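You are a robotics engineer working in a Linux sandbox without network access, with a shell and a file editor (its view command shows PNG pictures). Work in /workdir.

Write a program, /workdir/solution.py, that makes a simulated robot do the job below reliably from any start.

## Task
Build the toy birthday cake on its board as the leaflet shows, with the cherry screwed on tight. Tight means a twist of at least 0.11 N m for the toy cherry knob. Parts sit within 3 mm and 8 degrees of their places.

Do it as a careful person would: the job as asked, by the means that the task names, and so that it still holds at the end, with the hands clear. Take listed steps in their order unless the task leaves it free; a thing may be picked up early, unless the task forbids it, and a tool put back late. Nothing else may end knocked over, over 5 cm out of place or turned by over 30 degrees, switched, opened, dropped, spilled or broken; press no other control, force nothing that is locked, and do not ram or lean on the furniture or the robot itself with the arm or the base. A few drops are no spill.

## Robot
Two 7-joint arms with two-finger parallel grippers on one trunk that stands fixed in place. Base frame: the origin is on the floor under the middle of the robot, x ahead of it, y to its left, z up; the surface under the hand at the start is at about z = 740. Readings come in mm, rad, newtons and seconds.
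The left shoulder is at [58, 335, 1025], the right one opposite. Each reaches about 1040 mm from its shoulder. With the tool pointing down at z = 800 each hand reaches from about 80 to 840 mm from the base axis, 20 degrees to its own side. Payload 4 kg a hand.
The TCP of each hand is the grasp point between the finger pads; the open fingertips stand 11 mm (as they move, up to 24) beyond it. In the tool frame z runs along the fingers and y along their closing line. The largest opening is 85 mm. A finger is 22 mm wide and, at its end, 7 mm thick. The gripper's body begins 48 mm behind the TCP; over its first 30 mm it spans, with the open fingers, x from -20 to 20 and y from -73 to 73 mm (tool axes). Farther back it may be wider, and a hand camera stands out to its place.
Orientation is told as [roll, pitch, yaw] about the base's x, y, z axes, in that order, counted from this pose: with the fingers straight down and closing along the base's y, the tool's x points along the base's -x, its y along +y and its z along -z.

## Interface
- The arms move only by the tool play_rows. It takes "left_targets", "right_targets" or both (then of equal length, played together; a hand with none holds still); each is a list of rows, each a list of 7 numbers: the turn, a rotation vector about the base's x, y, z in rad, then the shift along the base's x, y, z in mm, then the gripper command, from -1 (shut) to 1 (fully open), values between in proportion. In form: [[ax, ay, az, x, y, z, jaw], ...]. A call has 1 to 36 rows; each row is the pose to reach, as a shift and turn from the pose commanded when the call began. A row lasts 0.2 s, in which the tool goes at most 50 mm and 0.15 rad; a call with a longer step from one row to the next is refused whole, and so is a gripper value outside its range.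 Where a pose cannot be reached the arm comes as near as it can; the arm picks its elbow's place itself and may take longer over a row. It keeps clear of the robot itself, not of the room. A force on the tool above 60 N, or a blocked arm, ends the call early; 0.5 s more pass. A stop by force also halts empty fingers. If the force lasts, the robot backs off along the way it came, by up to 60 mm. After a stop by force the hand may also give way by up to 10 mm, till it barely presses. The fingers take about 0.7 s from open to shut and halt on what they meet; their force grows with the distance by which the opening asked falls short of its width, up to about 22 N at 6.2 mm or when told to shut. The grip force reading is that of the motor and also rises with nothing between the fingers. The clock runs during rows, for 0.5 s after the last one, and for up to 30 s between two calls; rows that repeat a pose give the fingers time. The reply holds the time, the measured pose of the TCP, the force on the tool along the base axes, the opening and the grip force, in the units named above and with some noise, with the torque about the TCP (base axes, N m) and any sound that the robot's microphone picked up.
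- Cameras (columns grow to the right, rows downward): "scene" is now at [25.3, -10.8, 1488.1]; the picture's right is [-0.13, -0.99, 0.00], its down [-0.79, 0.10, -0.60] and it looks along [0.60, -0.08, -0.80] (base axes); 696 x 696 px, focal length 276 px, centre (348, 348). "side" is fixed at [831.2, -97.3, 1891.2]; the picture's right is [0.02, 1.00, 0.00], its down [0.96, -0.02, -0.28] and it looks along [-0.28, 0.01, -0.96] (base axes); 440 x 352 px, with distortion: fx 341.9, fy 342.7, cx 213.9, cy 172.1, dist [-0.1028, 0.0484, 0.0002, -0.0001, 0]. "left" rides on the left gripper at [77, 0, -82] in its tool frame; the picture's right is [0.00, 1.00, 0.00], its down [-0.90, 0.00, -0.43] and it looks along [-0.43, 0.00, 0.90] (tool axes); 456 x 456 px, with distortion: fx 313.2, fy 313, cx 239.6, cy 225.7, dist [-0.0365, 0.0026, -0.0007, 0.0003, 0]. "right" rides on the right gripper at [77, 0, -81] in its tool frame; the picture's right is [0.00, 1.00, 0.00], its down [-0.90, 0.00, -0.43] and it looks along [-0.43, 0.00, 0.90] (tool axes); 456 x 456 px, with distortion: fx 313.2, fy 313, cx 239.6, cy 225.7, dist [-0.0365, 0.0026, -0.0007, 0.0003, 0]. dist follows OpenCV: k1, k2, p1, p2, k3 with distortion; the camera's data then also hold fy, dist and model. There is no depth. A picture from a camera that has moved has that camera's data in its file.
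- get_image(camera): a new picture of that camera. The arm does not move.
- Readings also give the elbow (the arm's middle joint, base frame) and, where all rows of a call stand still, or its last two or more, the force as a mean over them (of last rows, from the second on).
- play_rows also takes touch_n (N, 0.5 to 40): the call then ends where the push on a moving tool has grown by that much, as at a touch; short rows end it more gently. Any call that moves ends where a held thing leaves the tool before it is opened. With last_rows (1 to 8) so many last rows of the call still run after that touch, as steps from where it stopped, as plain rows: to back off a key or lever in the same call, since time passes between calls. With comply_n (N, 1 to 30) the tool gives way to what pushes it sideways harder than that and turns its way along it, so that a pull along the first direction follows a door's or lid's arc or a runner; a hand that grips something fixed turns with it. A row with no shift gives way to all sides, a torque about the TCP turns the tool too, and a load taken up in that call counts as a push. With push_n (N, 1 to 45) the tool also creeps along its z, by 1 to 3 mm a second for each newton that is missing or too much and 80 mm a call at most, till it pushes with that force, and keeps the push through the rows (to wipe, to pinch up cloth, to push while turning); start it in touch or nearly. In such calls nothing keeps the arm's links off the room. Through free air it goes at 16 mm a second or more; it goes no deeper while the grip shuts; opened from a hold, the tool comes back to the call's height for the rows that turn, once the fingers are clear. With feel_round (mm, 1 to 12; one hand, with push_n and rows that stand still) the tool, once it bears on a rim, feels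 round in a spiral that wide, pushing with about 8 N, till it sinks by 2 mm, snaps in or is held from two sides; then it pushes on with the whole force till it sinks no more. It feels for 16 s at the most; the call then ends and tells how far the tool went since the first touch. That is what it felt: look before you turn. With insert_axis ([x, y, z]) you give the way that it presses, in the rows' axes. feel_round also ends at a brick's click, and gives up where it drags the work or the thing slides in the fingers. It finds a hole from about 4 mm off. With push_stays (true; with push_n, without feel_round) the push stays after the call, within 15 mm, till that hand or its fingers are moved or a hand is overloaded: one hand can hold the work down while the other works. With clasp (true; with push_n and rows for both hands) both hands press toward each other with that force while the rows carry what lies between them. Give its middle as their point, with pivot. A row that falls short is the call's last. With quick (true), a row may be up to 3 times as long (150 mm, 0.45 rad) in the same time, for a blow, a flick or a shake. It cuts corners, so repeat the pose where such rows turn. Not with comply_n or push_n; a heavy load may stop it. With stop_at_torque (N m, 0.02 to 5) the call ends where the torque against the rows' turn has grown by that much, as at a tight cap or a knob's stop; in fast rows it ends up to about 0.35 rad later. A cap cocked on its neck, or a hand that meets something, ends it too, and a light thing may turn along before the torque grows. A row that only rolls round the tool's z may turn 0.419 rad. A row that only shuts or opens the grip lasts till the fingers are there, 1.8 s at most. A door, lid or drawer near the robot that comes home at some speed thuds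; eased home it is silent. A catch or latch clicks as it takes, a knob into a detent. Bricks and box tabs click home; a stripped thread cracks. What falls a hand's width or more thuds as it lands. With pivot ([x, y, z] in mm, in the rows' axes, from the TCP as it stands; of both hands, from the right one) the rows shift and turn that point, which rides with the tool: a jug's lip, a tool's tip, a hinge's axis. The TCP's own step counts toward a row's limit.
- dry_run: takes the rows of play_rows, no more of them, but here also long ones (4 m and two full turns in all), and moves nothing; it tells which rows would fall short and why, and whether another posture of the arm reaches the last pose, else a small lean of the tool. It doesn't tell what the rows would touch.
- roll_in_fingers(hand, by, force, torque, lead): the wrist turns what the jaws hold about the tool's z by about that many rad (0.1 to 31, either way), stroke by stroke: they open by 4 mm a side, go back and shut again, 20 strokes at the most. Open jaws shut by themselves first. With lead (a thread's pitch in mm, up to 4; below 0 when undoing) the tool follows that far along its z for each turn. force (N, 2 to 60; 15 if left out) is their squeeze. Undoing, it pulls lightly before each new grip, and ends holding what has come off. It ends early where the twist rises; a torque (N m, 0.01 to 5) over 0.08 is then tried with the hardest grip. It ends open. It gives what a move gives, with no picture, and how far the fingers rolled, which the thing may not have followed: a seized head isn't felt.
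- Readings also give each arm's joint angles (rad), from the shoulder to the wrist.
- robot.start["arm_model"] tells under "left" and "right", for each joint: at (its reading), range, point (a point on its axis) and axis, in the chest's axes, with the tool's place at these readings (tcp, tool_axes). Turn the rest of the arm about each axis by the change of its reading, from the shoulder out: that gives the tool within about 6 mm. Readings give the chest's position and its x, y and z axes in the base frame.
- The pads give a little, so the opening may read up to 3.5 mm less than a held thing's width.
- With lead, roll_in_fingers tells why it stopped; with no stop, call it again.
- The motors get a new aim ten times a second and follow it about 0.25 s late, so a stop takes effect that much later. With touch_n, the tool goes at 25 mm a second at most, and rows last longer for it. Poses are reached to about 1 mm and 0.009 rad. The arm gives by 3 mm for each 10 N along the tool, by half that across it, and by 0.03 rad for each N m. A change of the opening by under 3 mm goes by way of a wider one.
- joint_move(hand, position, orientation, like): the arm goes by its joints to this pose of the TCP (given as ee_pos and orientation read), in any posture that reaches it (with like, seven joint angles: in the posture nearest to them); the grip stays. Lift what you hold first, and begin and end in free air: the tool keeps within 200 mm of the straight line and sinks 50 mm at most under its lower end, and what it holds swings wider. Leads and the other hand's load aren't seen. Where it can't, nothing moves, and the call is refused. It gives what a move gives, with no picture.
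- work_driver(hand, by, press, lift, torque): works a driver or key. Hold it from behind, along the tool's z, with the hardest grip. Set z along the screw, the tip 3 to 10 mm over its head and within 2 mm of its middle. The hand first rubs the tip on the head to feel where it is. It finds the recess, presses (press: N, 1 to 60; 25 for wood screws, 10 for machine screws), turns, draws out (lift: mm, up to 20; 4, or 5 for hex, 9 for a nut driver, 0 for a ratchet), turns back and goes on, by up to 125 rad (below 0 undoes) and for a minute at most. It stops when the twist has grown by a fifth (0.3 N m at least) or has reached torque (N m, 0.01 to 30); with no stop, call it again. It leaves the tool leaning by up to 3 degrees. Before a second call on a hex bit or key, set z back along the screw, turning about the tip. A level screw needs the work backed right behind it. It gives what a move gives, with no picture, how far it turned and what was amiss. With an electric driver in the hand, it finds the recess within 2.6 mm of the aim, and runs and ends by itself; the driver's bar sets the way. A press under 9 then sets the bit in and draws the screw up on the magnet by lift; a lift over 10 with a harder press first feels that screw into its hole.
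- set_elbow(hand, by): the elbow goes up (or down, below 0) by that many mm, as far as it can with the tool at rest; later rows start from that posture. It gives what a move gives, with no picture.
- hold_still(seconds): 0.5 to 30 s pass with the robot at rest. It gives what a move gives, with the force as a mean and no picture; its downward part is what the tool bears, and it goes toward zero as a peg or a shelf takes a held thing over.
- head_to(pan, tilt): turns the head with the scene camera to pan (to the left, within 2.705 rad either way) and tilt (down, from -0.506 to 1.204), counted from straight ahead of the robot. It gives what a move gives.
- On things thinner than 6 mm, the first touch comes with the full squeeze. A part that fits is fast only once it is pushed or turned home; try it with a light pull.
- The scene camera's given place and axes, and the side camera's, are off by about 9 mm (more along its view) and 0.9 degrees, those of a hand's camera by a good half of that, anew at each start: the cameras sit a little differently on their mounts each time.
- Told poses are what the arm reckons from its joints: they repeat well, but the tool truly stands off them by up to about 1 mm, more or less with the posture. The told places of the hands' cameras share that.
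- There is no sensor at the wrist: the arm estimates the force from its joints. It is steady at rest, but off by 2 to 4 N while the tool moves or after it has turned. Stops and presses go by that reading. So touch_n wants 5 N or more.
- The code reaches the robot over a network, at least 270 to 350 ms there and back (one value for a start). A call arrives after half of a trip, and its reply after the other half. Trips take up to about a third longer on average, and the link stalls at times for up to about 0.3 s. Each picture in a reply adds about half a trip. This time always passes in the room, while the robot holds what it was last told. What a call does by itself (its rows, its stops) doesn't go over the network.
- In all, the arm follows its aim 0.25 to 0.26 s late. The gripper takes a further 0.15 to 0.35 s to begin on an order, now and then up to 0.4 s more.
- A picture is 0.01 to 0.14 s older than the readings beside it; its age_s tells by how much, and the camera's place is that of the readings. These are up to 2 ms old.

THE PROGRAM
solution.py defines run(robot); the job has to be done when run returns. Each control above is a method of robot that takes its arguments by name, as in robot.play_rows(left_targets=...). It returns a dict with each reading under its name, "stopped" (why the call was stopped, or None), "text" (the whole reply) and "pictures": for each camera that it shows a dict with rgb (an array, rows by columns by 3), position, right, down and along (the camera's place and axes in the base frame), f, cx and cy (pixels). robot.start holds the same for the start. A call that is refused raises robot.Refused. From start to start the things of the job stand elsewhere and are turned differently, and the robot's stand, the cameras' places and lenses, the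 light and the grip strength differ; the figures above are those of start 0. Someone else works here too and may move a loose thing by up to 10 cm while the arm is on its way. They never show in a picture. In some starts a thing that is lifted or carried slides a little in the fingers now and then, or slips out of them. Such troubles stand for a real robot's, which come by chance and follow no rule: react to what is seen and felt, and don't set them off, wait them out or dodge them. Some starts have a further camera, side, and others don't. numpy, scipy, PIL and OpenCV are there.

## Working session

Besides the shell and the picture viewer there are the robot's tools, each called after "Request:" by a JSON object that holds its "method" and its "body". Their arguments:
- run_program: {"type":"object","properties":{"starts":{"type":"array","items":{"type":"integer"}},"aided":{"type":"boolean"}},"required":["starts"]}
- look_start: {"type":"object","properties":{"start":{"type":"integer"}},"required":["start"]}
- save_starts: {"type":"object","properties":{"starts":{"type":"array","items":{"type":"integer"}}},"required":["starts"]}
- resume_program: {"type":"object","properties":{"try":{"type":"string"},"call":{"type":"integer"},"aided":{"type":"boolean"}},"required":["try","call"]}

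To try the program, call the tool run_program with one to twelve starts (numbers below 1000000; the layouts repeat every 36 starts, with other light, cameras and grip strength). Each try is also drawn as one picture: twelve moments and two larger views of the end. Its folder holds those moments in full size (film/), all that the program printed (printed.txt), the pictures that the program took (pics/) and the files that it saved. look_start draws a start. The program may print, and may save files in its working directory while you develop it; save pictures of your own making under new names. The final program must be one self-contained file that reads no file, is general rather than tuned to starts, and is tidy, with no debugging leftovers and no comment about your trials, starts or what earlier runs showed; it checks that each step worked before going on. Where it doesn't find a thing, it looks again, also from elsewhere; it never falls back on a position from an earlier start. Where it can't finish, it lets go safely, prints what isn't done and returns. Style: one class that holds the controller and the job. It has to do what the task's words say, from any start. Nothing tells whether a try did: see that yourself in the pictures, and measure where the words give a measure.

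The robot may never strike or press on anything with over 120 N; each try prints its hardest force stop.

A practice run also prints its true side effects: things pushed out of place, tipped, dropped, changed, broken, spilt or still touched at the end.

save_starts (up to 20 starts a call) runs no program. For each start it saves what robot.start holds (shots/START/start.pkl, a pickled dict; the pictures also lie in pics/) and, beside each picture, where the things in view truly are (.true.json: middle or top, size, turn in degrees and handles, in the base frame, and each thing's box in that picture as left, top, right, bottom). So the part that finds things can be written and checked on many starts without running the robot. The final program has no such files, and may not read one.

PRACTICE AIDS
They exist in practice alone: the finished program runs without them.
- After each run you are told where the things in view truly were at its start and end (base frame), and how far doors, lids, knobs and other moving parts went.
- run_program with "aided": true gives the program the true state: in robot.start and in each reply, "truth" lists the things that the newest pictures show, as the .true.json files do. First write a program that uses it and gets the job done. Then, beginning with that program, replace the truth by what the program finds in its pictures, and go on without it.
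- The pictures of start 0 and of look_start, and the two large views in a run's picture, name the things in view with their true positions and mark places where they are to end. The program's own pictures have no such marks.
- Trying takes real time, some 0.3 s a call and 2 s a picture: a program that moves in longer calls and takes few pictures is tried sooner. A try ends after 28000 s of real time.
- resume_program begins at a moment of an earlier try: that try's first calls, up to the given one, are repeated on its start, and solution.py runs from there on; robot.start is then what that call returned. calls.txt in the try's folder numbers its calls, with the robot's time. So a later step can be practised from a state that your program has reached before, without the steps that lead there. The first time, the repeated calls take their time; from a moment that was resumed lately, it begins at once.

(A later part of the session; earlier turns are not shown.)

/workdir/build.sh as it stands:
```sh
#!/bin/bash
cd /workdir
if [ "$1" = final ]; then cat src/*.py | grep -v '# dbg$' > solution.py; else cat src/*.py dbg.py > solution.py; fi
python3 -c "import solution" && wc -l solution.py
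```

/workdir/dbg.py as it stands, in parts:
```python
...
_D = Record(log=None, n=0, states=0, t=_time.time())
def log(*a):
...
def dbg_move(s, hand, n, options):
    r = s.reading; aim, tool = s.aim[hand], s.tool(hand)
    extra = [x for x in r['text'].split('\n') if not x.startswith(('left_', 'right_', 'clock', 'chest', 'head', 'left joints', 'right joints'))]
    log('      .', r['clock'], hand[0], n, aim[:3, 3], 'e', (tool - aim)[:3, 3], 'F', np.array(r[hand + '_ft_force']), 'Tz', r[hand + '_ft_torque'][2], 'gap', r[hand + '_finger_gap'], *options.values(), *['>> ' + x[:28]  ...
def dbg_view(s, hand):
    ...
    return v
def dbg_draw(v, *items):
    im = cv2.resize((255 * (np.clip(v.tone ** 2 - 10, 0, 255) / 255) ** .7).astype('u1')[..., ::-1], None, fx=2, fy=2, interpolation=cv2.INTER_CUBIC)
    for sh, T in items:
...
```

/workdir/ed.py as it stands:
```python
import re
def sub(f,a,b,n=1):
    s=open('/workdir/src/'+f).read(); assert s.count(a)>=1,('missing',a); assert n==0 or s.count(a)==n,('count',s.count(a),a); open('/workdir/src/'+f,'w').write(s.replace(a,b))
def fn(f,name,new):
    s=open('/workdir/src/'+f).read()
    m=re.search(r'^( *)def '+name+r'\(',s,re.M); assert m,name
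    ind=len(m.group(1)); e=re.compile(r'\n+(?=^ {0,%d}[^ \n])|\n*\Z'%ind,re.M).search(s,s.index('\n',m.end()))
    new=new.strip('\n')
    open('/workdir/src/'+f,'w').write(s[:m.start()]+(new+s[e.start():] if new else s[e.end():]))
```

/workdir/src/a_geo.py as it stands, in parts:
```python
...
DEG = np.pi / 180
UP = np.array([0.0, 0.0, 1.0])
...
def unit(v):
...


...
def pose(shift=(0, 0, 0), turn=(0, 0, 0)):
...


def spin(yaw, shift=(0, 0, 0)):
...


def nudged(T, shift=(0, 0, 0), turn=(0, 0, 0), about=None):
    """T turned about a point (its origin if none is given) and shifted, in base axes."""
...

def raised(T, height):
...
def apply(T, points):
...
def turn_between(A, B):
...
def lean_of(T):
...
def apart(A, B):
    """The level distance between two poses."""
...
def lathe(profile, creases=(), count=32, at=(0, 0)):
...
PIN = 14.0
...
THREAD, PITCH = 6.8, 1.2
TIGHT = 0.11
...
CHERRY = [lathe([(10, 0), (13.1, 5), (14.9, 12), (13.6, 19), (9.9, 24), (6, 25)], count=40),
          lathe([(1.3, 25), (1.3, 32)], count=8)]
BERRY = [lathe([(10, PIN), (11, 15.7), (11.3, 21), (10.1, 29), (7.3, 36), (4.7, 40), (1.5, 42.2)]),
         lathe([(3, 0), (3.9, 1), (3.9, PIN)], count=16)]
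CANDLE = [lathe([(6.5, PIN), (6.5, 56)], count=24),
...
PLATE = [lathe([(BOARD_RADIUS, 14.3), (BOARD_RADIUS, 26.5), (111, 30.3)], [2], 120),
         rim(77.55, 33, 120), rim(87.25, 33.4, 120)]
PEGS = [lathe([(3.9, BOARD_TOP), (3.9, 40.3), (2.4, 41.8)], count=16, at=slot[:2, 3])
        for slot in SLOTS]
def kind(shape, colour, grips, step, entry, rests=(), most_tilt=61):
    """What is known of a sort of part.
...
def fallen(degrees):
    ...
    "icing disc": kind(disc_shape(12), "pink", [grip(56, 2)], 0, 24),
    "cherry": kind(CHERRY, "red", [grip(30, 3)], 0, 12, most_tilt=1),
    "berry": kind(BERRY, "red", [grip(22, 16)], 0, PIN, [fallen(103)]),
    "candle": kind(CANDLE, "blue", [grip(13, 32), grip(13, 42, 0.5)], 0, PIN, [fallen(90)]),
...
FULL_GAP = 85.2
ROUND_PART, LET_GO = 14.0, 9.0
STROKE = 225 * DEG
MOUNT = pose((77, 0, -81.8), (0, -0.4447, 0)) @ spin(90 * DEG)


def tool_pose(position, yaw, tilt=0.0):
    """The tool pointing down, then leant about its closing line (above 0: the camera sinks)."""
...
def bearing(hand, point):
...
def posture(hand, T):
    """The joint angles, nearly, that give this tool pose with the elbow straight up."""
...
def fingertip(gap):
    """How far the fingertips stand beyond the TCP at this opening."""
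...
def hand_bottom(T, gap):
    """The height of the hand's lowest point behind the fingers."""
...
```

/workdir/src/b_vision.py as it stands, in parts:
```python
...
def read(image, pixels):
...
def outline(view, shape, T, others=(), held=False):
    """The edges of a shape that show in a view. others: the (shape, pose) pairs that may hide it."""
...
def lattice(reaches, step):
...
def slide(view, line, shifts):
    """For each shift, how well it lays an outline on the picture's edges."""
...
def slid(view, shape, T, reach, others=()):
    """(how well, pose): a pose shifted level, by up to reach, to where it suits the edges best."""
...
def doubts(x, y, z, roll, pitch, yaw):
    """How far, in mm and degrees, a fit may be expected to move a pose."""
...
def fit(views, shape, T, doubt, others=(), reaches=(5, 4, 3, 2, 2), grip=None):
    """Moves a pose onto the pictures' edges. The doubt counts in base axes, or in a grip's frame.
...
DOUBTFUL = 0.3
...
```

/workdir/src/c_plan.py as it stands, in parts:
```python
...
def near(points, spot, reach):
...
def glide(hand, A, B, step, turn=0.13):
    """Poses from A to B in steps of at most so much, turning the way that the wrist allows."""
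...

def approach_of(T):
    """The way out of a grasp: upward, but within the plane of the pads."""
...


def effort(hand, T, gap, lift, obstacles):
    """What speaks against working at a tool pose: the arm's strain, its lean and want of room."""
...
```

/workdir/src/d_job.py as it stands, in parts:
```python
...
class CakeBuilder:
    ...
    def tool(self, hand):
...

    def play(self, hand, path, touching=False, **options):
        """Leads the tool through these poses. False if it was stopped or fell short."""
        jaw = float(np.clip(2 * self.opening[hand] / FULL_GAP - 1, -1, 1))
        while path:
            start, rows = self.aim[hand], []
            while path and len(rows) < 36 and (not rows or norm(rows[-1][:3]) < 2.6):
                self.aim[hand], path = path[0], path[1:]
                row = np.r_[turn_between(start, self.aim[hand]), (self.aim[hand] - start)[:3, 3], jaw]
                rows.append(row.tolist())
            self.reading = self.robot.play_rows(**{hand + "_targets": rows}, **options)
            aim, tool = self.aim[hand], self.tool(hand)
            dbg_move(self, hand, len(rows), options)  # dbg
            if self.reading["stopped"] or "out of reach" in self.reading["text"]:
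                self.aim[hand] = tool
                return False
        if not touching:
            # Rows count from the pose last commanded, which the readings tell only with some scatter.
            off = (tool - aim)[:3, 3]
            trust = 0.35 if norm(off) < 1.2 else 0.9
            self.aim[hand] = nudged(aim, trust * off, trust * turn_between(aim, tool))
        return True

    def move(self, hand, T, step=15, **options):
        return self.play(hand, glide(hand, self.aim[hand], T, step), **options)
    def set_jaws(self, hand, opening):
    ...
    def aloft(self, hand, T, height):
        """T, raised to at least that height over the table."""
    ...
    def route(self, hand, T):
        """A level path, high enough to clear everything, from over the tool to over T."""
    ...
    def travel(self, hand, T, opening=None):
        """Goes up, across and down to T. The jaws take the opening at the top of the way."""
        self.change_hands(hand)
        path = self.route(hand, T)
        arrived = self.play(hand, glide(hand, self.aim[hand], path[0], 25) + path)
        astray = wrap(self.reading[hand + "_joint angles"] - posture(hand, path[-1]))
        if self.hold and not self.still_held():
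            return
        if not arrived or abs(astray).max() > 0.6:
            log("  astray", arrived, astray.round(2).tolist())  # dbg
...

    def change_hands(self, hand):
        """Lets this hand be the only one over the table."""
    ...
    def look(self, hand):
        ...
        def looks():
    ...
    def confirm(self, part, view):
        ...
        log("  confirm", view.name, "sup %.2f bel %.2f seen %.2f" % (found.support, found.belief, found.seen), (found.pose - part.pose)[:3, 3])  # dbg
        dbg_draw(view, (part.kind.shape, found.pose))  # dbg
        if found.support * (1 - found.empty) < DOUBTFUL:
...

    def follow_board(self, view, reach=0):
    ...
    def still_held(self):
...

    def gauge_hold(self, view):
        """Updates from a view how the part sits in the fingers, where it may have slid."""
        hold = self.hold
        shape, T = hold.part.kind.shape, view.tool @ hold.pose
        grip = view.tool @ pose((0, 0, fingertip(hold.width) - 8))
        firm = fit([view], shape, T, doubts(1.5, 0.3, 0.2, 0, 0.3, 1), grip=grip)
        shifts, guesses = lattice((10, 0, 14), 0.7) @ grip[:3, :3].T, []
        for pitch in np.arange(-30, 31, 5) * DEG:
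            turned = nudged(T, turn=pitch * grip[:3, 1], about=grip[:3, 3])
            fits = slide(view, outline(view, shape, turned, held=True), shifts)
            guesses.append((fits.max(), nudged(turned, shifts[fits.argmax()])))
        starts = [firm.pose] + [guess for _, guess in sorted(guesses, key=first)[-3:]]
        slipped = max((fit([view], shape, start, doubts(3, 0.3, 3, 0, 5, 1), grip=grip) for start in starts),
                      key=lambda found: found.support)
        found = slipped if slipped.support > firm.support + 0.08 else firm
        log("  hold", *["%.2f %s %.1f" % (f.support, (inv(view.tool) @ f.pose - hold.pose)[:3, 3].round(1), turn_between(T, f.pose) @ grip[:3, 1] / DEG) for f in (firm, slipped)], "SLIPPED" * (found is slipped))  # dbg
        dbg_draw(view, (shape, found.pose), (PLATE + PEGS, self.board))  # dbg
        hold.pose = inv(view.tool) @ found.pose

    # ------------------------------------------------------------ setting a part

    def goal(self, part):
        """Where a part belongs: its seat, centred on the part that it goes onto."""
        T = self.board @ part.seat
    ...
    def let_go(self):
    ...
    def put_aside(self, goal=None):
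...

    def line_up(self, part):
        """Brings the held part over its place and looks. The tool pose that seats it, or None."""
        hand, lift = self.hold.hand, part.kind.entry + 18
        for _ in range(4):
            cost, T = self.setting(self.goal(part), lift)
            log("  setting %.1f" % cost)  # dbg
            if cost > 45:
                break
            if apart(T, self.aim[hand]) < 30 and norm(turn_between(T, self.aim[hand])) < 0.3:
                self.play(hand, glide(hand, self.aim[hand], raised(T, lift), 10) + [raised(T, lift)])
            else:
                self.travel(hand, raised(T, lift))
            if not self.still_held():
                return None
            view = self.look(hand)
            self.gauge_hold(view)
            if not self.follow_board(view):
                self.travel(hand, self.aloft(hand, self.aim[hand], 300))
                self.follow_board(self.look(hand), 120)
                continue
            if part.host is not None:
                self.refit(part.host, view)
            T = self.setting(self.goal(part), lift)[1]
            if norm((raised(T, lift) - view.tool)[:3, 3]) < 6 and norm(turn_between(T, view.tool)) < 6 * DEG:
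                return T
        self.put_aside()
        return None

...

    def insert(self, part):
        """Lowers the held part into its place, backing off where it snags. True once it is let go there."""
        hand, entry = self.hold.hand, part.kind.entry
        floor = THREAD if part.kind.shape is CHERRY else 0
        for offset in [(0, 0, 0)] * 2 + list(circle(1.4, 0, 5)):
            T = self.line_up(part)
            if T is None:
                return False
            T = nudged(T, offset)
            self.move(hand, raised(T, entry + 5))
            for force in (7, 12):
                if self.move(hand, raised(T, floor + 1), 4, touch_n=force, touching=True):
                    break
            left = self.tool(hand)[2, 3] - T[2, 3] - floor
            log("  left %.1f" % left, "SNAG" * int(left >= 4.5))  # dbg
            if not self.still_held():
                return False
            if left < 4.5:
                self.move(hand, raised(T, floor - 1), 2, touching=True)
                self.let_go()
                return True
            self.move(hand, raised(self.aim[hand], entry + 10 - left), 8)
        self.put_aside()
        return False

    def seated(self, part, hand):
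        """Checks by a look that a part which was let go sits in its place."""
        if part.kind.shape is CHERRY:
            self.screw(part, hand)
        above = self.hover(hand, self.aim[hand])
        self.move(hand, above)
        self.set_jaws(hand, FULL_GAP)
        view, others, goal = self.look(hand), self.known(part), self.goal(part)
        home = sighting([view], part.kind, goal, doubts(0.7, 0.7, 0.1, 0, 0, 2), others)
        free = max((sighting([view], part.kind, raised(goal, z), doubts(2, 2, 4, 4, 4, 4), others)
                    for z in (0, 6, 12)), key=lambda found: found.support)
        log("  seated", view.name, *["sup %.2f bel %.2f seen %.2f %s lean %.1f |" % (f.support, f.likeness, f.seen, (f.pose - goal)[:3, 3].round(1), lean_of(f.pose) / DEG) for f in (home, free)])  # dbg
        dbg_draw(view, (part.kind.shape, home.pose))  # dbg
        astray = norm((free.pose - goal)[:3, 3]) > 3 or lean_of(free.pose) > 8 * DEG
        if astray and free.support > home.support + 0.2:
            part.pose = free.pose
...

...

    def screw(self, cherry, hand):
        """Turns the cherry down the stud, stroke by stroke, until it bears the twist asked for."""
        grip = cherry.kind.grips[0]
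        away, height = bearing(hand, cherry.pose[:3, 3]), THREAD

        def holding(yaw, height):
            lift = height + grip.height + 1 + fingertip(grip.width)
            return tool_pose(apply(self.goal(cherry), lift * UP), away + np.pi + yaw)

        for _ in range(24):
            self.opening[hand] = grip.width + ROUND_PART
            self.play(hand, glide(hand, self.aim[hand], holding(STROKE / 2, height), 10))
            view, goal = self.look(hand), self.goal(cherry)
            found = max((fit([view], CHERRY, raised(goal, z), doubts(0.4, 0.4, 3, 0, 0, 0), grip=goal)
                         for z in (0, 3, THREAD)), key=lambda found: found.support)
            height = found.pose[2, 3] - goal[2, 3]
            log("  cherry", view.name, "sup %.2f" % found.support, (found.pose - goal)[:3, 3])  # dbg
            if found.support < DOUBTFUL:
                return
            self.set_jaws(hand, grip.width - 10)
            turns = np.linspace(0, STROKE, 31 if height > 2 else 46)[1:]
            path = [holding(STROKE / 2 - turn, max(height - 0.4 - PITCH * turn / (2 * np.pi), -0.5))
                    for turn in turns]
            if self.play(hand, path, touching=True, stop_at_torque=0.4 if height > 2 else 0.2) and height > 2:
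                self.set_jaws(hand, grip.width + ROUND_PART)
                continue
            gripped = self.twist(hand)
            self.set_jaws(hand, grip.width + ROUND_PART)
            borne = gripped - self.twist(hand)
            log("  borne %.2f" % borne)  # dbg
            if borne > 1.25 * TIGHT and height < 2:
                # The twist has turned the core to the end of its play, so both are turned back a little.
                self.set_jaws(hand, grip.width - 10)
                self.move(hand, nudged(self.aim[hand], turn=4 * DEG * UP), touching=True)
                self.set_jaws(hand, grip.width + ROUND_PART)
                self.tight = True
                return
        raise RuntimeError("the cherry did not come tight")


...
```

View /workdir/v/a.png

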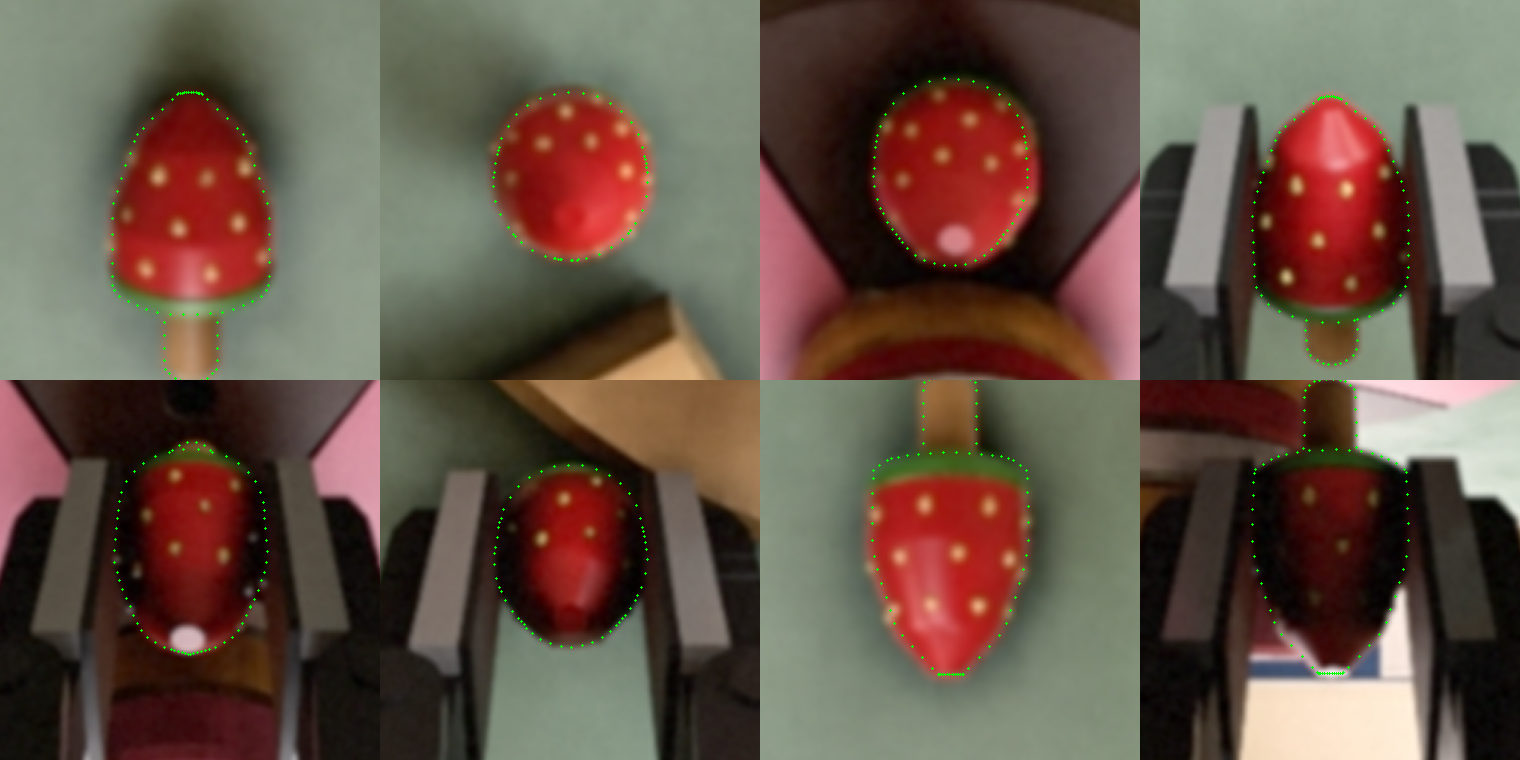

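```bash
cd /workdir && python3 - <<'E'
from ed import *
sub('a_geo.py','''BERRY = [lathe([(10, PIN), (11, 15.7), (11.3, 21), (10.1, 29), (7.3, 36), (4.7, 40), (1.5, 42.2)]),
         lathe([(3, 0), (3.9, 1), (3.9, PIN)], count=16)]''','''BERRY = [lathe([(9.3, PIN), (11, 15.2), (11.1, 21), (10.8, 25.5), (9.9, 29.2), (7.4, 36.2), (1.9, 41.9)]),
         lathe([(2.4, 0.8), (3.9, 2.2), (3.9, PIN)], count=16)]''')
sub('a_geo.py','[fallen(103)]','[fallen(100)]')
fn('d_job.py','play','''
    def play(self, hand, path, touching=False, **options):
        """Leads the tool through these poses. False if it was stopped or fell short."""
        jaw = float(np.clip(2 * self.opening[hand] / FULL_GAP - 1, -1, 1))
        path = [T for A, B in zip([self.aim[hand]] + path, path) for T in steps_between(A, B)]
        while path:
            start, rows = self.aim[hand], []
            while path and len(rows) < 36 and (not rows or norm(rows[-1][:3]) < 2.6):
                aim, path = path[0], path[1:]
                rows.append(np.r_[turn_between(start, aim), (aim - start)[:3, 3], jaw].tolist())
            self.reading = self.robot.play_rows(**{hand + "_targets": rows}, **options)
            self.aim[hand], tool = aim, self.tool(hand)
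            dbg_move(self, hand, len(rows), options)  # dbg
            if self.reading["stopped"] or "out of reach" in self.reading["text"]:
                self.aim[hand] = tool
                return False
        if not touching:
            # Rows count from the pose last commanded, which the readings tell only with some scatter.
            off = (tool - aim)[:3, 3]
            trust = 0.35 if norm(off) < 1.4 else 0.9
            self.aim[hand] = nudged(aim, trust * off, trust * turn_between(aim, tool))
        return True
''')
sub('c_plan.py','''def approach_of(T):''','''def steps_between(A, B):
    """Poses after A and up to B, no farther apart than a row allows."""
    shift, turn = (B - A)[:3, 3], turn_between(A, B)
    count = int(max(norm(shift) / 42, norm(turn) / 0.145)) + 1
    return [nudged(A, shift * k / count, turn * k / count) for k in range(1, count + 1)]


def approach_of(T):''')
fn('d_job.py','setting','''
    def alike(self, goal):
        """The tool poses that bring the held part to a goal, or to a pose that looks the same."""
        step = (self.hold.part.kind.step or 7.5 * DEG) if lean_of(goal) < 45 * DEG else 2 * np.pi
        return [goal @ spin(yaw) @ inv(self.hold.pose) for yaw in np.arange(0, 6.28, step)]

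    def nearest(self, goal):
        return min(self.alike(goal), key=lambda T: norm(turn_between(T, self.aim[self.hold.hand])))

    def setting(self, goal, lift):
        """(cost, tool pose) of the best way to bring the held part to a goal."""
        hold, obstacles = self.hold, near(self.obstacles(), goal[:3, 3], 230)
        roll = posture(hold.hand, self.aim[hold.hand])[6]
        return min(((effort(hold.hand, T, hold.width + LET_GO, lift, obstacles)
                     + 0.15 * abs(posture(hold.hand, T)[6] - roll)
                     + 100 * (hand_bottom(T, hold.width) < self.table + 3), T)
                    for T in self.alike(goal)), key=first)
''')
fn('d_job.py','line_up','''
    def line_up(self, part):
        """Brings the held part over its place and looks. The tool pose that seats it, or None."""
        hand, lift = self.hold.hand, part.kind.entry + 18
        for _ in range(4):
            cost, T = self.setting(self.goal(part), lift)
            log("  setting %.1f" % cost)  # dbg
            if cost > 45:
                break
            self.travel(hand, raised(T, lift))
            if not self.still_held():
                return None
            view = self.look(hand)
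            self.gauge_hold(view)
            if not self.follow_board(view):
                self.travel(hand, self.aloft(hand, self.aim[hand], 300))
                self.follow_board(self.look(hand), 120)
                continue
            if part.host is not None:
                self.refit(part.host, view)
            T = self.nearest(self.goal(part))
            if apart(T, view.tool) < 6 and norm(turn_between(T, view.tool)) < 6 * DEG:
                return T
        self.put_aside()
        return None
''')
sub('d_job.py','''        self.change_hands(hand)
        path = self.route(hand, T)
''','''        self.change_hands(hand)
        if self.hold and apart(T, self.aim[hand]) < 20 and norm(turn_between(T, self.aim[hand])) < 0.2:
            self.play(hand, glide(hand, self.aim[hand], T, 10) + [T])
            return
        path = self.route(hand, T)
''')
sub('d_job.py','abs(astray).max() > 0.6','abs(astray).max() > 0.8')
fn('d_job.py','insert','''
    def insert(self, part):
        """Lowers the held part into its place. True once it is let go there."""
        for _ in range(3):
            T = self.line_up(part)
            if T is None:
                return False
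            if self.feel_in(raised(T, THREAD) if part.kind.shape is CHERRY else T):
                self.let_go()
                return True
            if not self.still_held():
                return False
        self.put_aside()
        return False

    def feel_in(self, T):
        """Lowers the tool to T, trying a little to the sides where the held part snags."""
        hand, entry = self.hold.hand, self.hold.part.kind.entry
        across, clear = unit(np.cross(T[:3, 1], UP)), entry + 4
        for x, y in FEELING:
            goal = nudged(T, x * across + y * T[:3, 1])
            clear = clear if abs(x) < 2 else max(clear, entry + 4)
            start, rise = raised(goal, clear), max(T[2, 3] + clear - self.aim[hand][2, 3], 0)
            self.play(hand, glide(hand, self.aim[hand], raised(self.aim[hand], rise), 8)
                      + glide(hand, raised(self.aim[hand], rise), start, 8))
            for force in (7, 12):
                if self.move(hand, raised(goal, 1), 3, touch_n=force, touching=True):
                    break
            left = self.tool(hand)[2, 3] - T[2, 3]
            log("  left %.1f" % left, "SNAG" * int(left >= 4.5), x, y)  # dbg
            if not self.still_held():
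                return False
            if left < 4.5:
                self.move(hand, raised(goal, -1), 2, touching=True)
                return True
            clear = left + 5
        self.move(hand, raised(self.aim[hand], max(entry + 12 - left, 5)), 8)
        return False
''')
sub('a_geo.py','STROKE = 225 * DEG\n','STROKE = 225 * DEG\n# Offsets across and along the closing line at which a part that snags is tried in turn.\nFEELING = [(0, 0), (1.3, 0), (-1.3, 0), (0, 1.3), (0, -1.3), (2.8, 0), (-2.8, 0), (4.4, 0), (-4.4, 0)]\n')
sub('a_geo.py','[grip(30, 3)], 0, 12,','[grip(30, 3)], 0, 8,')
fn('d_job.py','gauge_hold','''
    def gauge_hold(self, view):
        """Updates from a view how the part sits in the fingers, where it may have slid."""
        hold = self.hold
        shape, T = hold.part.kind.shape, view.tool @ hold.pose
        grip = view.tool @ pose((0, 0, fingertip(hold.width) - 8))
        grip[:3, 2] = approach_of(grip)
        grip[:3, 0] = np.cross(grip[:3, 1], grip[:3, 2])
        firm = fit([view], shape, T, doubts(0.8, 0.3, 0.2, 0, 0.3, 1), grip=grip)
        moves, guesses = lattice((6, 0, 16), 0.7), []
        for pitch in np.arange(-30, 31, 5) * DEG:
            turned = nudged(T, turn=pitch * grip[:3, 1], about=grip[:3, 3])
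            fits = slide(view, outline(view, shape, turned, held=True), moves @ grip[:3, :3].T)
            fits *= 1 - 0.04 * abs(moves[:, 0]) - 0.2 * abs(pitch)
            guesses.append((fits.max(), nudged(turned, grip[:3, :3] @ moves[fits.argmax()])))
        starts = [firm.pose] + [guess for _, guess in sorted(guesses, key=first)[-3:]]
        slipped = max((fit([view], shape, start, doubts(0.5, 0.3, 3, 0, 3, 1), grip=grip) for start in starts),
                      key=lambda found: found.support)
        found = slipped if slipped.support > firm.support + 0.15 else firm
        log("  hold", view.name, *["%.2f %s %.1f" % (f.support, (inv(grip) @ f.pose @ inv(T) @ grip)[:3, 3].round(1), turn_between(T, f.pose) @ grip[:3, 1] / DEG) for f in (firm, slipped)], "SLIPPED" * (found is slipped))  # dbg
        dbg_draw(view, "hold", hold.part, T, (shape, found.pose), (PLATE + PEGS, self.board))  # dbg
        hold.pose = inv(view.tool) @ found.pose
''')
sub('d_job.py','dbg_draw(view, (part.kind.shape, found.pose))','dbg_draw(view, "confirm", part, part.pose, (part.kind.shape, found.pose))')
sub('d_job.py','dbg_draw(view, (part.kind.shape, home.pose))','dbg_draw(view, "seated", part, goal, (part.kind.shape, home.pose))')
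sub('d_job.py','if astray and free.support > home.support + 0.2:','if astray and home.support < 0.6 * free.support:')
fn('d_job.py','screw','''
    def screw(self, cherry, hand):
        """Turns the cherry down the stud, stroke by stroke, until it twice bears more than the twist asked."""
        grip = cherry.kind.grips[0]
        away, height, proofs = bearing(hand, cherry.pose[:3, 3]), THREAD, 0

        def holding(yaw, height):
            lift = height + grip.height + 1 + fingertip(grip.width)
            return tool_pose(apply(self.goal(cherry), lift * UP), away + np.pi + yaw)

        self.opening[hand] = grip.width + ROUND_PART
        for _ in range(26):
            self.play(hand, glide(hand, self.aim[hand], holding(STROKE / 2, height), 10))
            view, goal = self.look(hand), self.goal(cherry)
            found = max((fit([view], CHERRY, raised(goal, z), doubts(0.4, 0.4, 3, 0, 0, 0), grip=goal)
                         for z in (0, 3, THREAD)), key=lambda found: found.support)
            log("  cherry", view.name, "sup %.2f" % found.support, (found.pose - goal)[:3, 3])  # dbg
            if found.support < DOUBTFUL:
                return
            self.set_jaws(hand, grip.width - 6)
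            nearly = found.pose[2, 3] - goal[2, 3] < 2.2
            path = [holding(STROKE / 2 - turn, height - 0.4 - PITCH * turn / (2 * np.pi))
                    for turn in np.linspace(0, STROKE, 46 if nearly else 31)[1:]]
            height = found.pose[2, 3] - goal[2, 3]
            self.play(hand, path, touching=True, stop_at_torque=0.3 if nearly else 0.4)
            gripped = self.twist(hand) if nearly else 0
            self.set_jaws(hand, grip.width + ROUND_PART)
            borne = gripped - self.twist(hand) if nearly else 0
            log("  borne %.2f" % borne)  # dbg
            proofs = proofs + 1 if borne > 1.8 * TIGHT else 0
            if proofs == 2:
                # The twist has turned the core to the end of its play, so both are turned back a little.
                self.set_jaws(hand, grip.width - 6)
                self.move(hand, nudged(self.aim[hand], turn=4 * DEG * UP), touching=True)
                self.set_jaws(hand, grip.width + ROUND_PART)
                self.tight = True
                return
        raise RuntimeError("the cherry did not come tight")
''')
s=open('dbg.py').read()
s=s.replace('''def dbg_draw(v, *items):
''','''def dbg_draw(v, tag, part, guess, *items):
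    _D.fits = getattr(_D, 'fits', []) + [(int(v.name[1:]), tag, part.name, guess, items[0][1], _D.states - 1)]
    _pickle.dump(_D.fits, open('fits.pkl', 'wb'))
''').replace("'gap', r[hand + '_finger_gap'],","'gap', r[hand + '_finger_gap'], 'f', r[hand + '_finger_force'],").replace("'right joints'))","'right joints', 'stops so far'))").replace('x[:28] + ".." + x[150:400]','x[:100]')
open('dbg.py','w').write(s)
E
./build.sh
```

```text
1487 solution.py
```

Request:
{"method": "run_program", "body": {"starts": [0,1,2,3,13,22]}}

```text
start 0: the program ran to its end; ended at 1159 s after 500 calls; force stops 0; side effects: none; picture: runs/011_start0/film.png
truly, at the start (base frame, mm): chocolate toy slice middle [489.0, 141.0, 758.0], turned 114.0 degrees; pink toy slice middle [411.0, -269.0, 758.0], turned 111.0 degrees; chocolate toy slice middle [664.0, 273.0, 758.0], turned -12.0 degrees; pink toy slice middle [550.0, -247.0, 758.0], turned 143.0 degrees; chocolate toy slice middle [603.0, 122.0, 758.0], turned 75.0 degrees; pink toy slice middle [570.0, 329.0, 758.0], turned -172.0 degrees; six-sided toy cake core middle [659.0, -561.0, 793.0], turned -180.0 degrees; toy sponge disc middle [613.0, -382.0, 747.0], turned -70.0 degrees; toy jam disc middle [570.0, -504.0, 744.0], turned 135.0 degrees; toy cream disc middle [822.0, -287.0, 744.0], turned 179.0 degrees; toy sponge disc middle [719.0, -300.0, 747.0], turned 15.0 degrees; toy icing disc middle [432.0, -365.0, 746.0], turned -148.0 degrees; toy berry middle [682.0, 134.0, 761.0], turned 109.0 degrees; toy candle middle [746.0, 274.0, 783.0], turned -89.0 degrees; toy berry middle [468.0, 275.0, 761.0], turned 0.0 degrees; toy candle middle [747.0, 194.0, 783.0], turned -89.0 degrees
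truly, at the end (base frame, mm): chocolate toy slice middle [665.0, -24.0, 788.0], turned 26.0 degrees; pink toy slice middle [620.0, 2.0, 788.0], turned 86.0 degrees; chocolate toy slice middle [620.0, -101.0, 788.0], turned -94.0 degrees; pink toy slice middle [575.0, -75.0, 788.0], turned -154.0 degrees; chocolate toy slice middle [576.0, -24.0, 788.0], turned 146.0 degrees; pink toy slice middle [664.0, -76.0, 788.0], turned -34.0 degrees; six-sided toy cake core middle [620.0, -49.0, 823.0], turned -155.0 degrees; toy sponge disc middle [620.0, -49.0, 845.0], turned -41.0 degrees; toy jam disc middle [620.0, -49.0, 824.0], turned 180.0 degrees; toy cream disc middle [620.0, -49.0, 833.0], turned -159.0 degrees; toy sponge disc middle [620.0, -49.0, 813.0], turned 37.0 degrees; toy icing disc middle [620.0, -49.0, 858.0], turned -105.0 degrees; toy berry middle [682.0, 134.0, 761.0], turned 109.0 degrees; toy candle middle [746.0, 274.0, 783.0], turned -89.0 degrees; toy berry middle [468.0, 275.0, 761.0], turned 0.0 degrees; toy candle middle [747.0, 194.0, 783.0], turned -89.0 degrees
Stopped: the cherry did not come tight
Not done: cherry, berry, berry, berry, candle, candle, candle, screwing the cherry tight

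start 1: the program ran to its end; ended at 1127 s after 520 calls; force stops 0; side effects: none; picture: runs/011_start1/film.png
truly, at the start (base frame, mm): chocolate toy slice middle [436.0, -1.0, 758.0], turned -24.0 degrees; pink toy slice middle [817.0, -287.0, 758.0], turned 38.0 degrees; chocolate toy slice middle [480.0, 138.0, 758.0], turned -18.0 degrees; pink toy slice middle [622.0, -182.0, 758.0], turned -153.0 degrees; chocolate toy slice middle [899.0, 331.0, 758.0], turned 97.0 degrees; pink toy slice middle [641.0, 215.0, 758.0], turned 92.0 degrees; six-sided toy cake core middle [749.0, -490.0, 793.0], turned -122.0 degrees; toy sponge disc middle [548.0, -359.0, 747.0], turned 164.0 degrees; toy jam disc middle [682.0, -359.0, 744.0], turned 40.0 degrees; toy cream disc middle [716.0, -201.0, 744.0], turned 19.0 degrees; toy sponge disc middle [524.0, -208.0, 747.0], turned 87.0 degrees; toy icing disc middle [912.0, -324.0, 746.0], turned -18.0 degrees; toy berry middle [619.0, 336.0, 761.0], turned -140.0 degrees; toy candle middle [775.0, 335.0, 783.0], turned -90.0 degrees; toy berry middle [725.0, 240.0, 761.0], turned -1.0 degrees; toy candle middle [775.0, 255.0, 783.0], turned -90.0 degrees
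truly, at the end (base frame, mm): chocolate toy slice middle [626.0, 26.0, 788.0], turned 147.0 degrees; pink toy slice middle [715.0, -26.0, 788.0], turned -33.0 degrees; chocolate toy slice middle [670.0, -51.0, 788.0], turned -94.0 degrees; pink toy slice middle [671.0, 51.0, 788.0], turned 86.0 degrees; chocolate toy slice middle [715.0, 26.0, 788.0], turned 26.0 degrees; pink toy slice middle [626.0, -26.0, 788.0], turned -154.0 degrees; six-sided toy cake core middle [671.0, 0.0, 823.0], turned -98.0 degrees; toy sponge disc middle [671.0, 0.0, 813.0], turned -177.0 degrees; toy jam disc middle [671.0, 0.0, 824.0], turned 65.0 degrees; toy cream disc middle [671.0, 0.0, 833.0], turned 32.0 degrees; toy sponge disc middle [671.0, 0.0, 845.0], turned 107.0 degrees; toy icing disc middle [671.0, 0.0, 858.0], turned -5.0 degrees; toy berry middle [619.0, 336.0, 761.0], turned -140.0 degrees; toy candle middle [775.0, 335.0, 783.0], turned -90.0 degrees; toy berry middle [725.0, 240.0, 761.0], turned -1.0 degrees; toy candle middle [775.0, 255.0, 783.0], turned -90.0 degrees
Stopped: the cherry did not come tight
Not done: cherry, berry, berry, berry, candle, candle, candle, screwing the cherry tight

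start 2: the program ran to its end; ended at 993 s after 455 calls; force stops 0; side effects: none; picture: runs/011_start2/film.png
truly, at the start (base frame, mm): chocolate toy slice middle [379.0, -12.0, 758.0], turned 146.0 degrees; pink toy slice middle [731.0, -291.0, 758.0], turned 47.0 degrees; chocolate toy slice middle [831.0, 259.0, 758.0], turned -108.0 degrees; pink toy slice middle [404.0, -269.0, 758.0], turned 119.0 degrees; chocolate toy slice middle [505.0, 127.0, 758.0], turned 140.0 degrees; pink toy slice middle [520.0, 232.0, 758.0], turned -59.0 degrees; six-sided toy cake core middle [400.0, -150.0, 793.0], turned 69.0 degrees; toy sponge disc middle [490.0, -488.0, 747.0], turned 175.0 degrees; toy jam disc middle [517.0, -224.0, 744.0], turned -11.0 degrees; toy cream disc middle [539.0, -390.0, 744.0], turned 41.0 degrees; toy sponge disc middle [609.0, -273.0, 747.0], turned 160.0 degrees; toy icing disc middle [716.0, -386.0, 746.0], turned 80.0 degrees; toy berry middle [750.0, 414.0, 761.0], turned 12.0 degrees; toy candle middle [696.0, 270.0, 783.0], turned -89.0 degrees; toy berry middle [521.0, 353.0, 761.0], turned 20.0 degrees; toy candle middle [697.0, 190.0, 783.0], turned -89.0 degrees
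truly, at the end (base frame, mm): chocolate toy slice middle [665.0, -25.0, 788.0], turned 27.0 degrees; pink toy slice middle [576.0, -76.0, 788.0], turned -153.0 degrees; chocolate toy slice middle [620.0, -102.0, 788.0], turned -93.0 degrees; pink toy slice middle [620.0, 1.0, 788.0], turned 87.0 degrees; chocolate toy slice middle [575.0, -24.0, 788.0], turned 147.0 degrees; pink toy slice middle [664.0, -76.0, 788.0], turned -32.0 degrees; six-sided toy cake core middle [620.0, -50.0, 823.0], turned 83.0 degrees; toy sponge disc middle [620.0, -50.0, 845.0], turned -141.0 degrees; toy jam disc middle [620.0, -50.0, 824.0], turned 2.0 degrees; toy cream disc middle [620.0, -50.0, 833.0], turned 69.0 degrees; toy sponge disc middle [620.0, -50.0, 813.0], turned -157.0 degrees; toy icing disc middle [620.0, -50.0, 858.0], turned 109.0 degrees; toy berry middle [750.0, 414.0, 761.0], turned 12.0 degrees; toy candle middle [696.0, 270.0, 783.0], turned -89.0 degrees; toy berry middle [521.0, 353.0, 761.0], turned 20.0 degrees; toy candle middle [697.0, 190.0, 783.0], turned -89.0 degrees
Stopped: the cherry did not come tight
Not done: cherry, berry, berry, berry, candle, candle, candle, screwing the cherry tight

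start 3: the program ran to its end; ended at 1177 s after 496 calls; force stops 0; side effects: none; picture: runs/011_start3/film.png
truly, at the start (base frame, mm): chocolate toy slice middle [375.0, 107.0, 758.0], turned -66.0 degrees; pink toy slice middle [317.0, -70.0, 758.0], turned -119.0 degrees; chocolate toy slice middle [475.0, 370.0, 758.0], turned -115.0 degrees; pink toy slice middle [726.0, -161.0, 758.0], turned -42.0 degrees; chocolate toy slice middle [810.0, 416.0, 758.0], turned -35.0 degrees; pink toy slice middle [816.0, 309.0, 758.0], turned -85.0 degrees; six-sided toy cake core middle [575.0, -217.0, 793.0], turned -65.0 degrees; toy sponge disc middle [494.0, -353.0, 747.0], turned -141.0 degrees; toy jam disc middle [805.0, -289.0, 744.0], turned -56.0 degrees; toy cream disc middle [596.0, -311.0, 744.0], turned 170.0 degrees; toy sponge disc middle [476.0, -110.0, 747.0], turned 9.0 degrees; toy icing disc middle [705.0, -286.0, 746.0], turned -7.0 degrees; toy berry middle [630.0, 223.0, 761.0], turned 82.0 degrees; toy candle middle [731.0, 427.0, 783.0], turned -92.0 degrees; toy berry middle [578.0, 197.0, 761.0], turned 88.0 degrees; toy candle middle [729.0, 347.0, 783.0], turned -92.0 degrees
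truly, at the end (base frame, mm): chocolate toy slice middle [575.0, 76.0, 788.0], turned 146.0 degrees; pink toy slice middle [620.0, 102.0, 788.0], turned 86.0 degrees; chocolate toy slice middle [665.0, 76.0, 788.0], turned 26.0 degrees; pink toy slice middle [664.0, 24.0, 788.0], turned -34.0 degrees; chocolate toy slice middle [619.0, -1.0, 788.0], turned -94.0 degrees; pink toy slice middle [575.0, 25.0, 788.0], turned -154.0 degrees; six-sided toy cake core middle [620.0, 50.0, 823.0], turned -38.0 degrees; toy sponge disc middle [620.0, 51.0, 813.0], turned -94.0 degrees; toy jam disc middle [620.0, 51.0, 824.0], turned -32.0 degrees; toy cream disc middle [620.0, 51.0, 833.0], turned -166.0 degrees; toy sponge disc middle [620.0, 51.0, 845.0], turned 26.0 degrees; toy icing disc middle [620.0, 51.0, 858.0], turned 17.0 degrees; toy berry middle [630.0, 223.0, 761.0], turned 82.0 degrees; toy candle middle [731.0, 427.0, 783.0], turned -92.0 degrees; toy berry middle [578.0, 197.0, 761.0], turned 88.0 degrees; toy candle middle [729.0, 347.0, 783.0], turned -92.0 degrees
Stopped: the cherry did not come tight
Not done: cherry, berry, berry, berry, candle, candle, candle, screwing the cherry tight

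start 13: the program ran to its end; ended at 1153 s after 500 calls; force stops 0; side effects: none; picture: runs/011_start13/film.png
truly, at the start (base frame, mm): chocolate toy slice middle [498.0, -196.0, 758.0], turned -80.0 degrees; pink toy slice middle [630.0, -184.0, 758.0], turned -100.0 degrees; chocolate toy slice middle [643.0, 461.0, 758.0], turned -73.0 degrees; pink toy slice middle [585.0, -298.0, 758.0], turned 93.0 degrees; chocolate toy slice middle [451.0, 121.0, 758.0], turned 16.0 degrees; pink toy slice middle [643.0, 297.0, 758.0], turned 29.0 degrees; six-sided toy cake core middle [468.0, -5.0, 793.0], turned 81.0 degrees; toy sponge disc middle [756.0, -457.0, 747.0], turned -10.0 degrees; toy jam disc middle [693.0, -332.0, 744.0], turned 129.0 degrees; toy cream disc middle [903.0, -355.0, 744.0], turned 104.0 degrees; toy sponge disc middle [479.0, -364.0, 747.0], turned -69.0 degrees; toy icing disc middle [745.0, -228.0, 746.0], turned -12.0 degrees; toy berry middle [562.0, 213.0, 761.0], turned 75.0 degrees; toy candle middle [747.0, 380.0, 783.0], turned -88.0 degrees; toy berry middle [585.0, 157.0, 761.0], turned -9.0 degrees; toy candle middle [750.0, 300.0, 783.0], turned -88.0 degrees
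truly, at the end (base frame, mm): chocolate toy slice middle [626.0, 26.0, 788.0], turned 146.0 degrees; pink toy slice middle [626.0, -25.0, 788.0], turned -154.0 degrees; chocolate toy slice middle [670.0, -51.0, 788.0], turned -94.0 degrees; pink toy slice middle [715.0, -26.0, 788.0], turned -34.0 degrees; chocolate toy slice middle [715.0, 25.0, 788.0], turned 26.0 degrees; pink toy slice middle [671.0, 51.0, 788.0], turned 86.0 degrees; six-sided toy cake core middle [671.0, 0.0, 823.0], turned 83.0 degrees; toy sponge disc middle [671.0, 0.0, 813.0], turned 23.0 degrees; toy jam disc middle [671.0, 0.0, 824.0], turned 156.0 degrees; toy cream disc middle [671.0, 0.0, 833.0], turned 131.0 degrees; toy sponge disc middle [671.0, 0.0, 845.0], turned 2.0 degrees; toy icing disc middle [671.0, 0.0, 858.0], turned -2.0 degrees; toy berry middle [562.0, 213.0, 761.0], turned 75.0 degrees; toy candle middle [747.0, 380.0, 783.0], turned -88.0 degrees; toy berry middle [585.0, 157.0, 761.0], turned -9.0 degrees; toy candle middle [750.0, 300.0, 783.0], turned -88.0 degrees
Stopped: the cherry did not come tight
Not done: cherry, berry, berry, berry, candle, candle, candle, screwing the cherry tight

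start 22: the program ran to its end; ended at 1223 s after 569 calls; force stops 0; side effects: none; picture: runs/011_start22/film.png
truly, at the start (base frame, mm): chocolate toy slice middle [547.0, 112.0, 758.0], turned 16.0 degrees; pink toy slice middle [329.0, -151.0, 758.0], turned 79.0 degrees; chocolate toy slice middle [655.0, 168.0, 758.0], turned -142.0 degrees; pink toy slice middle [440.0, -111.0, 758.0], turned 32.0 degrees; chocolate toy slice middle [641.0, 312.0, 758.0], turned -17.0 degrees; pink toy slice middle [437.0, 185.0, 758.0], turned -12.0 degrees; six-sided toy cake core middle [327.0, -292.0, 793.0], turned 126.0 degrees; toy sponge disc middle [721.0, -357.0, 747.0], turned 0.0 degrees; toy jam disc middle [367.0, -482.0, 744.0], turned -1.0 degrees; toy cream disc middle [659.0, -501.0, 744.0], turned -80.0 degrees; toy sponge disc middle [621.0, -315.0, 747.0], turned 110.0 degrees; toy icing disc middle [917.0, -364.0, 746.0], turned 118.0 degrees; toy berry middle [513.0, 192.0, 761.0], turned -109.0 degrees; toy candle middle [736.0, 248.0, 783.0], turned -88.0 degrees; toy berry middle [472.0, 19.0, 761.0], turned 153.0 degrees; toy candle middle [739.0, 168.0, 783.0], turned -88.0 degrees
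truly, at the end (base frame, mm): chocolate toy slice middle [575.0, -75.0, 788.0], turned 146.0 degrees; pink toy slice middle [663.0, -127.0, 788.0], turned -34.0 degrees; chocolate toy slice middle [619.0, -152.0, 788.0], turned -94.0 degrees; pink toy slice middle [574.0, -126.0, 788.0], turned -154.0 degrees; chocolate toy slice middle [664.0, -76.0, 788.0], turned 26.0 degrees; pink toy slice middle [620.0, -50.0, 788.0], turned 86.0 degrees; six-sided toy cake core middle [619.0, -101.0, 823.0], turned 145.0 degrees; toy sponge disc middle [619.0, -101.0, 845.0], turned 36.0 degrees; toy jam disc middle [619.0, -101.0, 824.0], turned 43.0 degrees; toy cream disc middle [619.0, -101.0, 833.0], turned -43.0 degrees; toy sponge disc middle [618.0, -101.0, 813.0], turned 139.0 degrees; toy icing disc middle [619.0, -101.0, 858.0], turned 168.0 degrees; toy berry middle [513.0, 192.0, 761.0], turned -109.0 degrees; toy candle middle [736.0, 248.0, 783.0], turned -88.0 degrees; toy berry middle [472.0, 19.0, 761.0], turned 153.0 degrees; toy candle middle [739.0, 168.0, 783.0], turned -88.0 degrees
Stopped: the cherry did not come tight
Not done: cherry, berry, berry, berry, candle, candle, candle, screwing the cherry tight
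```

```bash
cd /workdir; for s in 0 1 2 3 13 22; do echo "S$s: $(awk '/===== cherry/,0' runs/011_start$s/log.txt | awk '/^  cherry/{gsub(/[][]/," "); h=$NF} /stopped in row/{st="s"} /borne/{printf "%s/%s%s ",h,$2,st; st=""}')"; done; tail -42 runs/011_start0/log.txt | grep -v pic | head -26| cut -c1-175; grep -h -i -E 'crack|thud|click|sound' runs/011_*/log.txt | head
```

```text
S0: 8./0.00 7./0.00 6.7/0.00 5.6/0.00 5.1/0.00 4.4/0.00 3.9/0.00 2.3/0.00 1.9/-0.08 1.2/0.16 0.8/0.00s 0.5/-0.01s 1.1/0.01s 0.9/-0.02s 0.8/-0.01s 0.3/0.00s 1.1/0.02s 1./-0.03s 0.9/-0.03s 1./0.00s 1./0.06s 0.7/-0.03s 1./-0.01s 1.4/0.15 1.1/0.02s 1.3/-0.01s 
S1: 2.6/0.00 3.7/0.00 3.2/0.00 2.8/0.00 1.8/0.07 1.3/0.02 0.9/0.08 -0.1/0.08 -1./0.03s -1.1/0.03 -1.9/-0.07s -2.1/0.03s -1.3/0.00s -1./0.01s -1.8/0.04s -0.9/0.00s -1.3/0.01s -1.4/0.02s -2./0.03s -2.1/-0.09s -1.8/-0.11s -1.7/-0.02s -1.3/-0.02s -1.7/-0.05s -1.5/-0.04s -1.1/-0.02s 
S2: 8.5/0.00s 7.1/0.00 6.6/0.00 5.3/0.00s 5.1/0.00 4.4/0.00s 4.2/0.00s 3.9/0.00 3.1/0.00s 3.2/0.00 1.9/0.03s 1.8/-0.04s 1.4/-0.01s 1.8/0.03s 1.2/0.03s 0.4/-0.04s 0.2/-0.01s 0.2/-0.04s -0.3/-0.05s -0.1/-0.03s 0.2/-0.03s 0.2/-0.03s 0.7/0.01s 0.3/0.01s -0.4/-0.02s -0.4/0.00s 
S3: 6.6/0.00 6.8/0.00 5.8/0.00 4.9/0.00 4.4/0.00 4.1/0.00 2.7/0.00 2.1/0.04 1.2/0.06 0.6/0.29 -0.3/0.17 -0./0.04s 0.1/0.00s 0.3/-0.04s 0.4/0.21 0.7/-0.10 -0.1/0.07s -0.4/0.14s 0.8/-0.05 -0./-0.07s -0.1/0.13 0.4/-0.05s -0.3/-0.06s -0.2/0.02s -0.2/-0.02s -0.4/0.05s 
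S13: 7.8/0.00 7.2/0.00 6.5/0.00 5.9/0.00 5./0.00 4.3/0.00 3.4/0.00 2.8/0.00 2.1/0.09 1.6/0.08 1./0.01s 1./-0.02s 0.4/-0.06s 0.4/-0.01s 1.2/0.08 0.7/0.02s 1.3/0.00s 0.7/0.04s 0.6/-0.03s 1.1/0.01s 0.5/-0.06s 0.4/0.07s 1./0.07s 0.6/-0.01s 0.4/0.04s 0.6/0.00s 
S22: 6./0.00 6.6/0.00 5.4/0.00 5./0.00 3.9/0.00 3.1/0.00 2.6/0.00 2./0.12 0.9/-0.02 1./-0.08s -0.3/0.03s -0.5/-0.02s -0./0.00s -0./0.10s 0.2/0.08s 0.1/-0.08s -0.2/0.02s 0.3/0.03s -0.8/0.06s 0.5/0.05s 0.3/-0.08s -0.4/0.17s -0.1/-0.02s 0.2/0.05s -0./0.05s 0.3/0.03s 
      . 1070.9 r 30 [619.3 -49.7 891.1] e [ 0.2 -0.2  0.7] F [ 0.6 -2.3 -1.6] Tz 0.0 gap 29.6 f 16.3 0.3 >> stopped in row 6 (right hand): the torque grew by the amount asked;
      . 1073.9 r 2 [619.5 -49.9 891.8] e [-0.2 -0.4  0.1] F [ 0.8 -2.8 -1.8] Tz -0.03 gap 44.0 f 0.2
  borne 0.06
      . 1077.0 r 4 [619.3 -49.7 892. ] e [ 0.1 -0.9 -0.1] F [-0.9 -1.7 -1.4] Tz 0.02 gap 44.0 f 0.1
  cherry p81 sup 0.93 [-0.5  0.1  0.7]
      . 1079.5 r 2 [619.3 -50.  892. ] e [ 0.2 -0.6  0.1] F [-0.8 -2.  -1.8] Tz 0.04 gap 30.0 f 17.0
      . 1087.7 r 30 [619.3 -49.7 891.1] e [-0.2 -0.4  0.7] F [2.9 0.  2. ] Tz 0.08 gap 29.1 f 15.7 0.3 >> stopped in row 24 (right hand): the torque grew by the amount asked; 
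      . 1090.7 r 2 [619.1 -50.1 891.8] e [-0.2 -0.1 -0.1] F [2.9 0.3 1.3] Tz 0.12 gap 43.6 f 0.1
  borne -0.03
      . 1096.2 r 16 [619.3 -49.7 891.7] e [-0.3 -0.3  0.3] F [ 2.1 -0.1  0.9] Tz -0.07 gap 43.6 f 0.0
  cherry p82 sup 0.94 [-0.2  0.4  1. ]
      . 1098.8 r 2 [619.2 -49.8 891.8] e [-0.1  0.   0.4] F [ 2.1 -0.7  3. ] Tz -0.08 gap 29.6 f 16.7
      . 1100.0 r 30 [619.3 -49.7 890.8] e [-0.3 -0.2  1.3] F [0.4 0.7 1.2] Tz 0.26 gap 30.0 f 17.3 0.3 >> stopped in row 3 (right hand): the torque grew by the amount asked; t
      . 1103.1 r 2 [619.  -49.9 892.1] e [0.1 0.  0. ] F [ 0.2 -0.1  0.5] Tz 0.28 gap 44.4 f 0.0
  borne -0.01
      . 1105.6 r 1 [619.3 -49.7 892.1] e [0.  0.  0.2] F [ 0.8  0.8 -0.9] Tz 0.24 gap 44.4 f 0.0
  cherry p83 sup 0.94 [-0.2  0.2  1.4]
      . 1108.1 r 2 [619.3 -49.7 892.2] e [ 0.6 -0.1  0.5] F [ 0.1  0.3 -0.4] Tz 0.25 gap 30.0 f 17.1
      . 1115.0 r 30 [619.3 -49.7 891.2] e [ 0.7 -0.4  0.3] F [1.  0.1 5.2] Tz 0.08 gap 29.6 f 16.6 0.3
      . 1119.3 r 15 [619.3 -49.7 890.9] e [0.3 0.3 0.4] F [-1.3 -1.6 -1.9] Tz 0.03 gap 29.6 f 16.7 0.3
      . 1122.3 r 2 [619.3 -49.7 890.9] e [ 0.2 -0.1  0.1] F [-1.6 -1.5 -4.7] Tz -0.2 gap 44.0 f 0.1
  borne 0.15
      . 1129.1 r 21 [619.3 -49.7 891.9] e [ 0.7 -0.2 -0.6] F [-1.6  0.9 -2.9] Tz -0.24 gap 44.0 f 0.0
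      . 1132.1 r 10 [619.3 -49.7 892.4] e [ 0.2 -0.1 -0. ] F [-3.3  2.6 -3.4] Tz -0.15 gap 44.0 f 0.0
  cherry p84 sup 0.93 [-0.3  0.2  1.1]
      . 1135.0 r 2 [619.4 -49.7 892.4] e [-0.1 -0.2  0.1] F [-2.8  1.8 -3. ] Tz -0.15 gap 29.6 f 16.8
      . 677.9 r 13 [ 618.2 -102.   948.4] e [ 36.6 -89.9 -31.4] F [-0.2  2.8 -1.2] Tz -0.1 gap 46.4 f 0.0 >> heard: thud >> stopped in row 11 (right hand): the held thing left the tool; the commanded pose is now the measured
```

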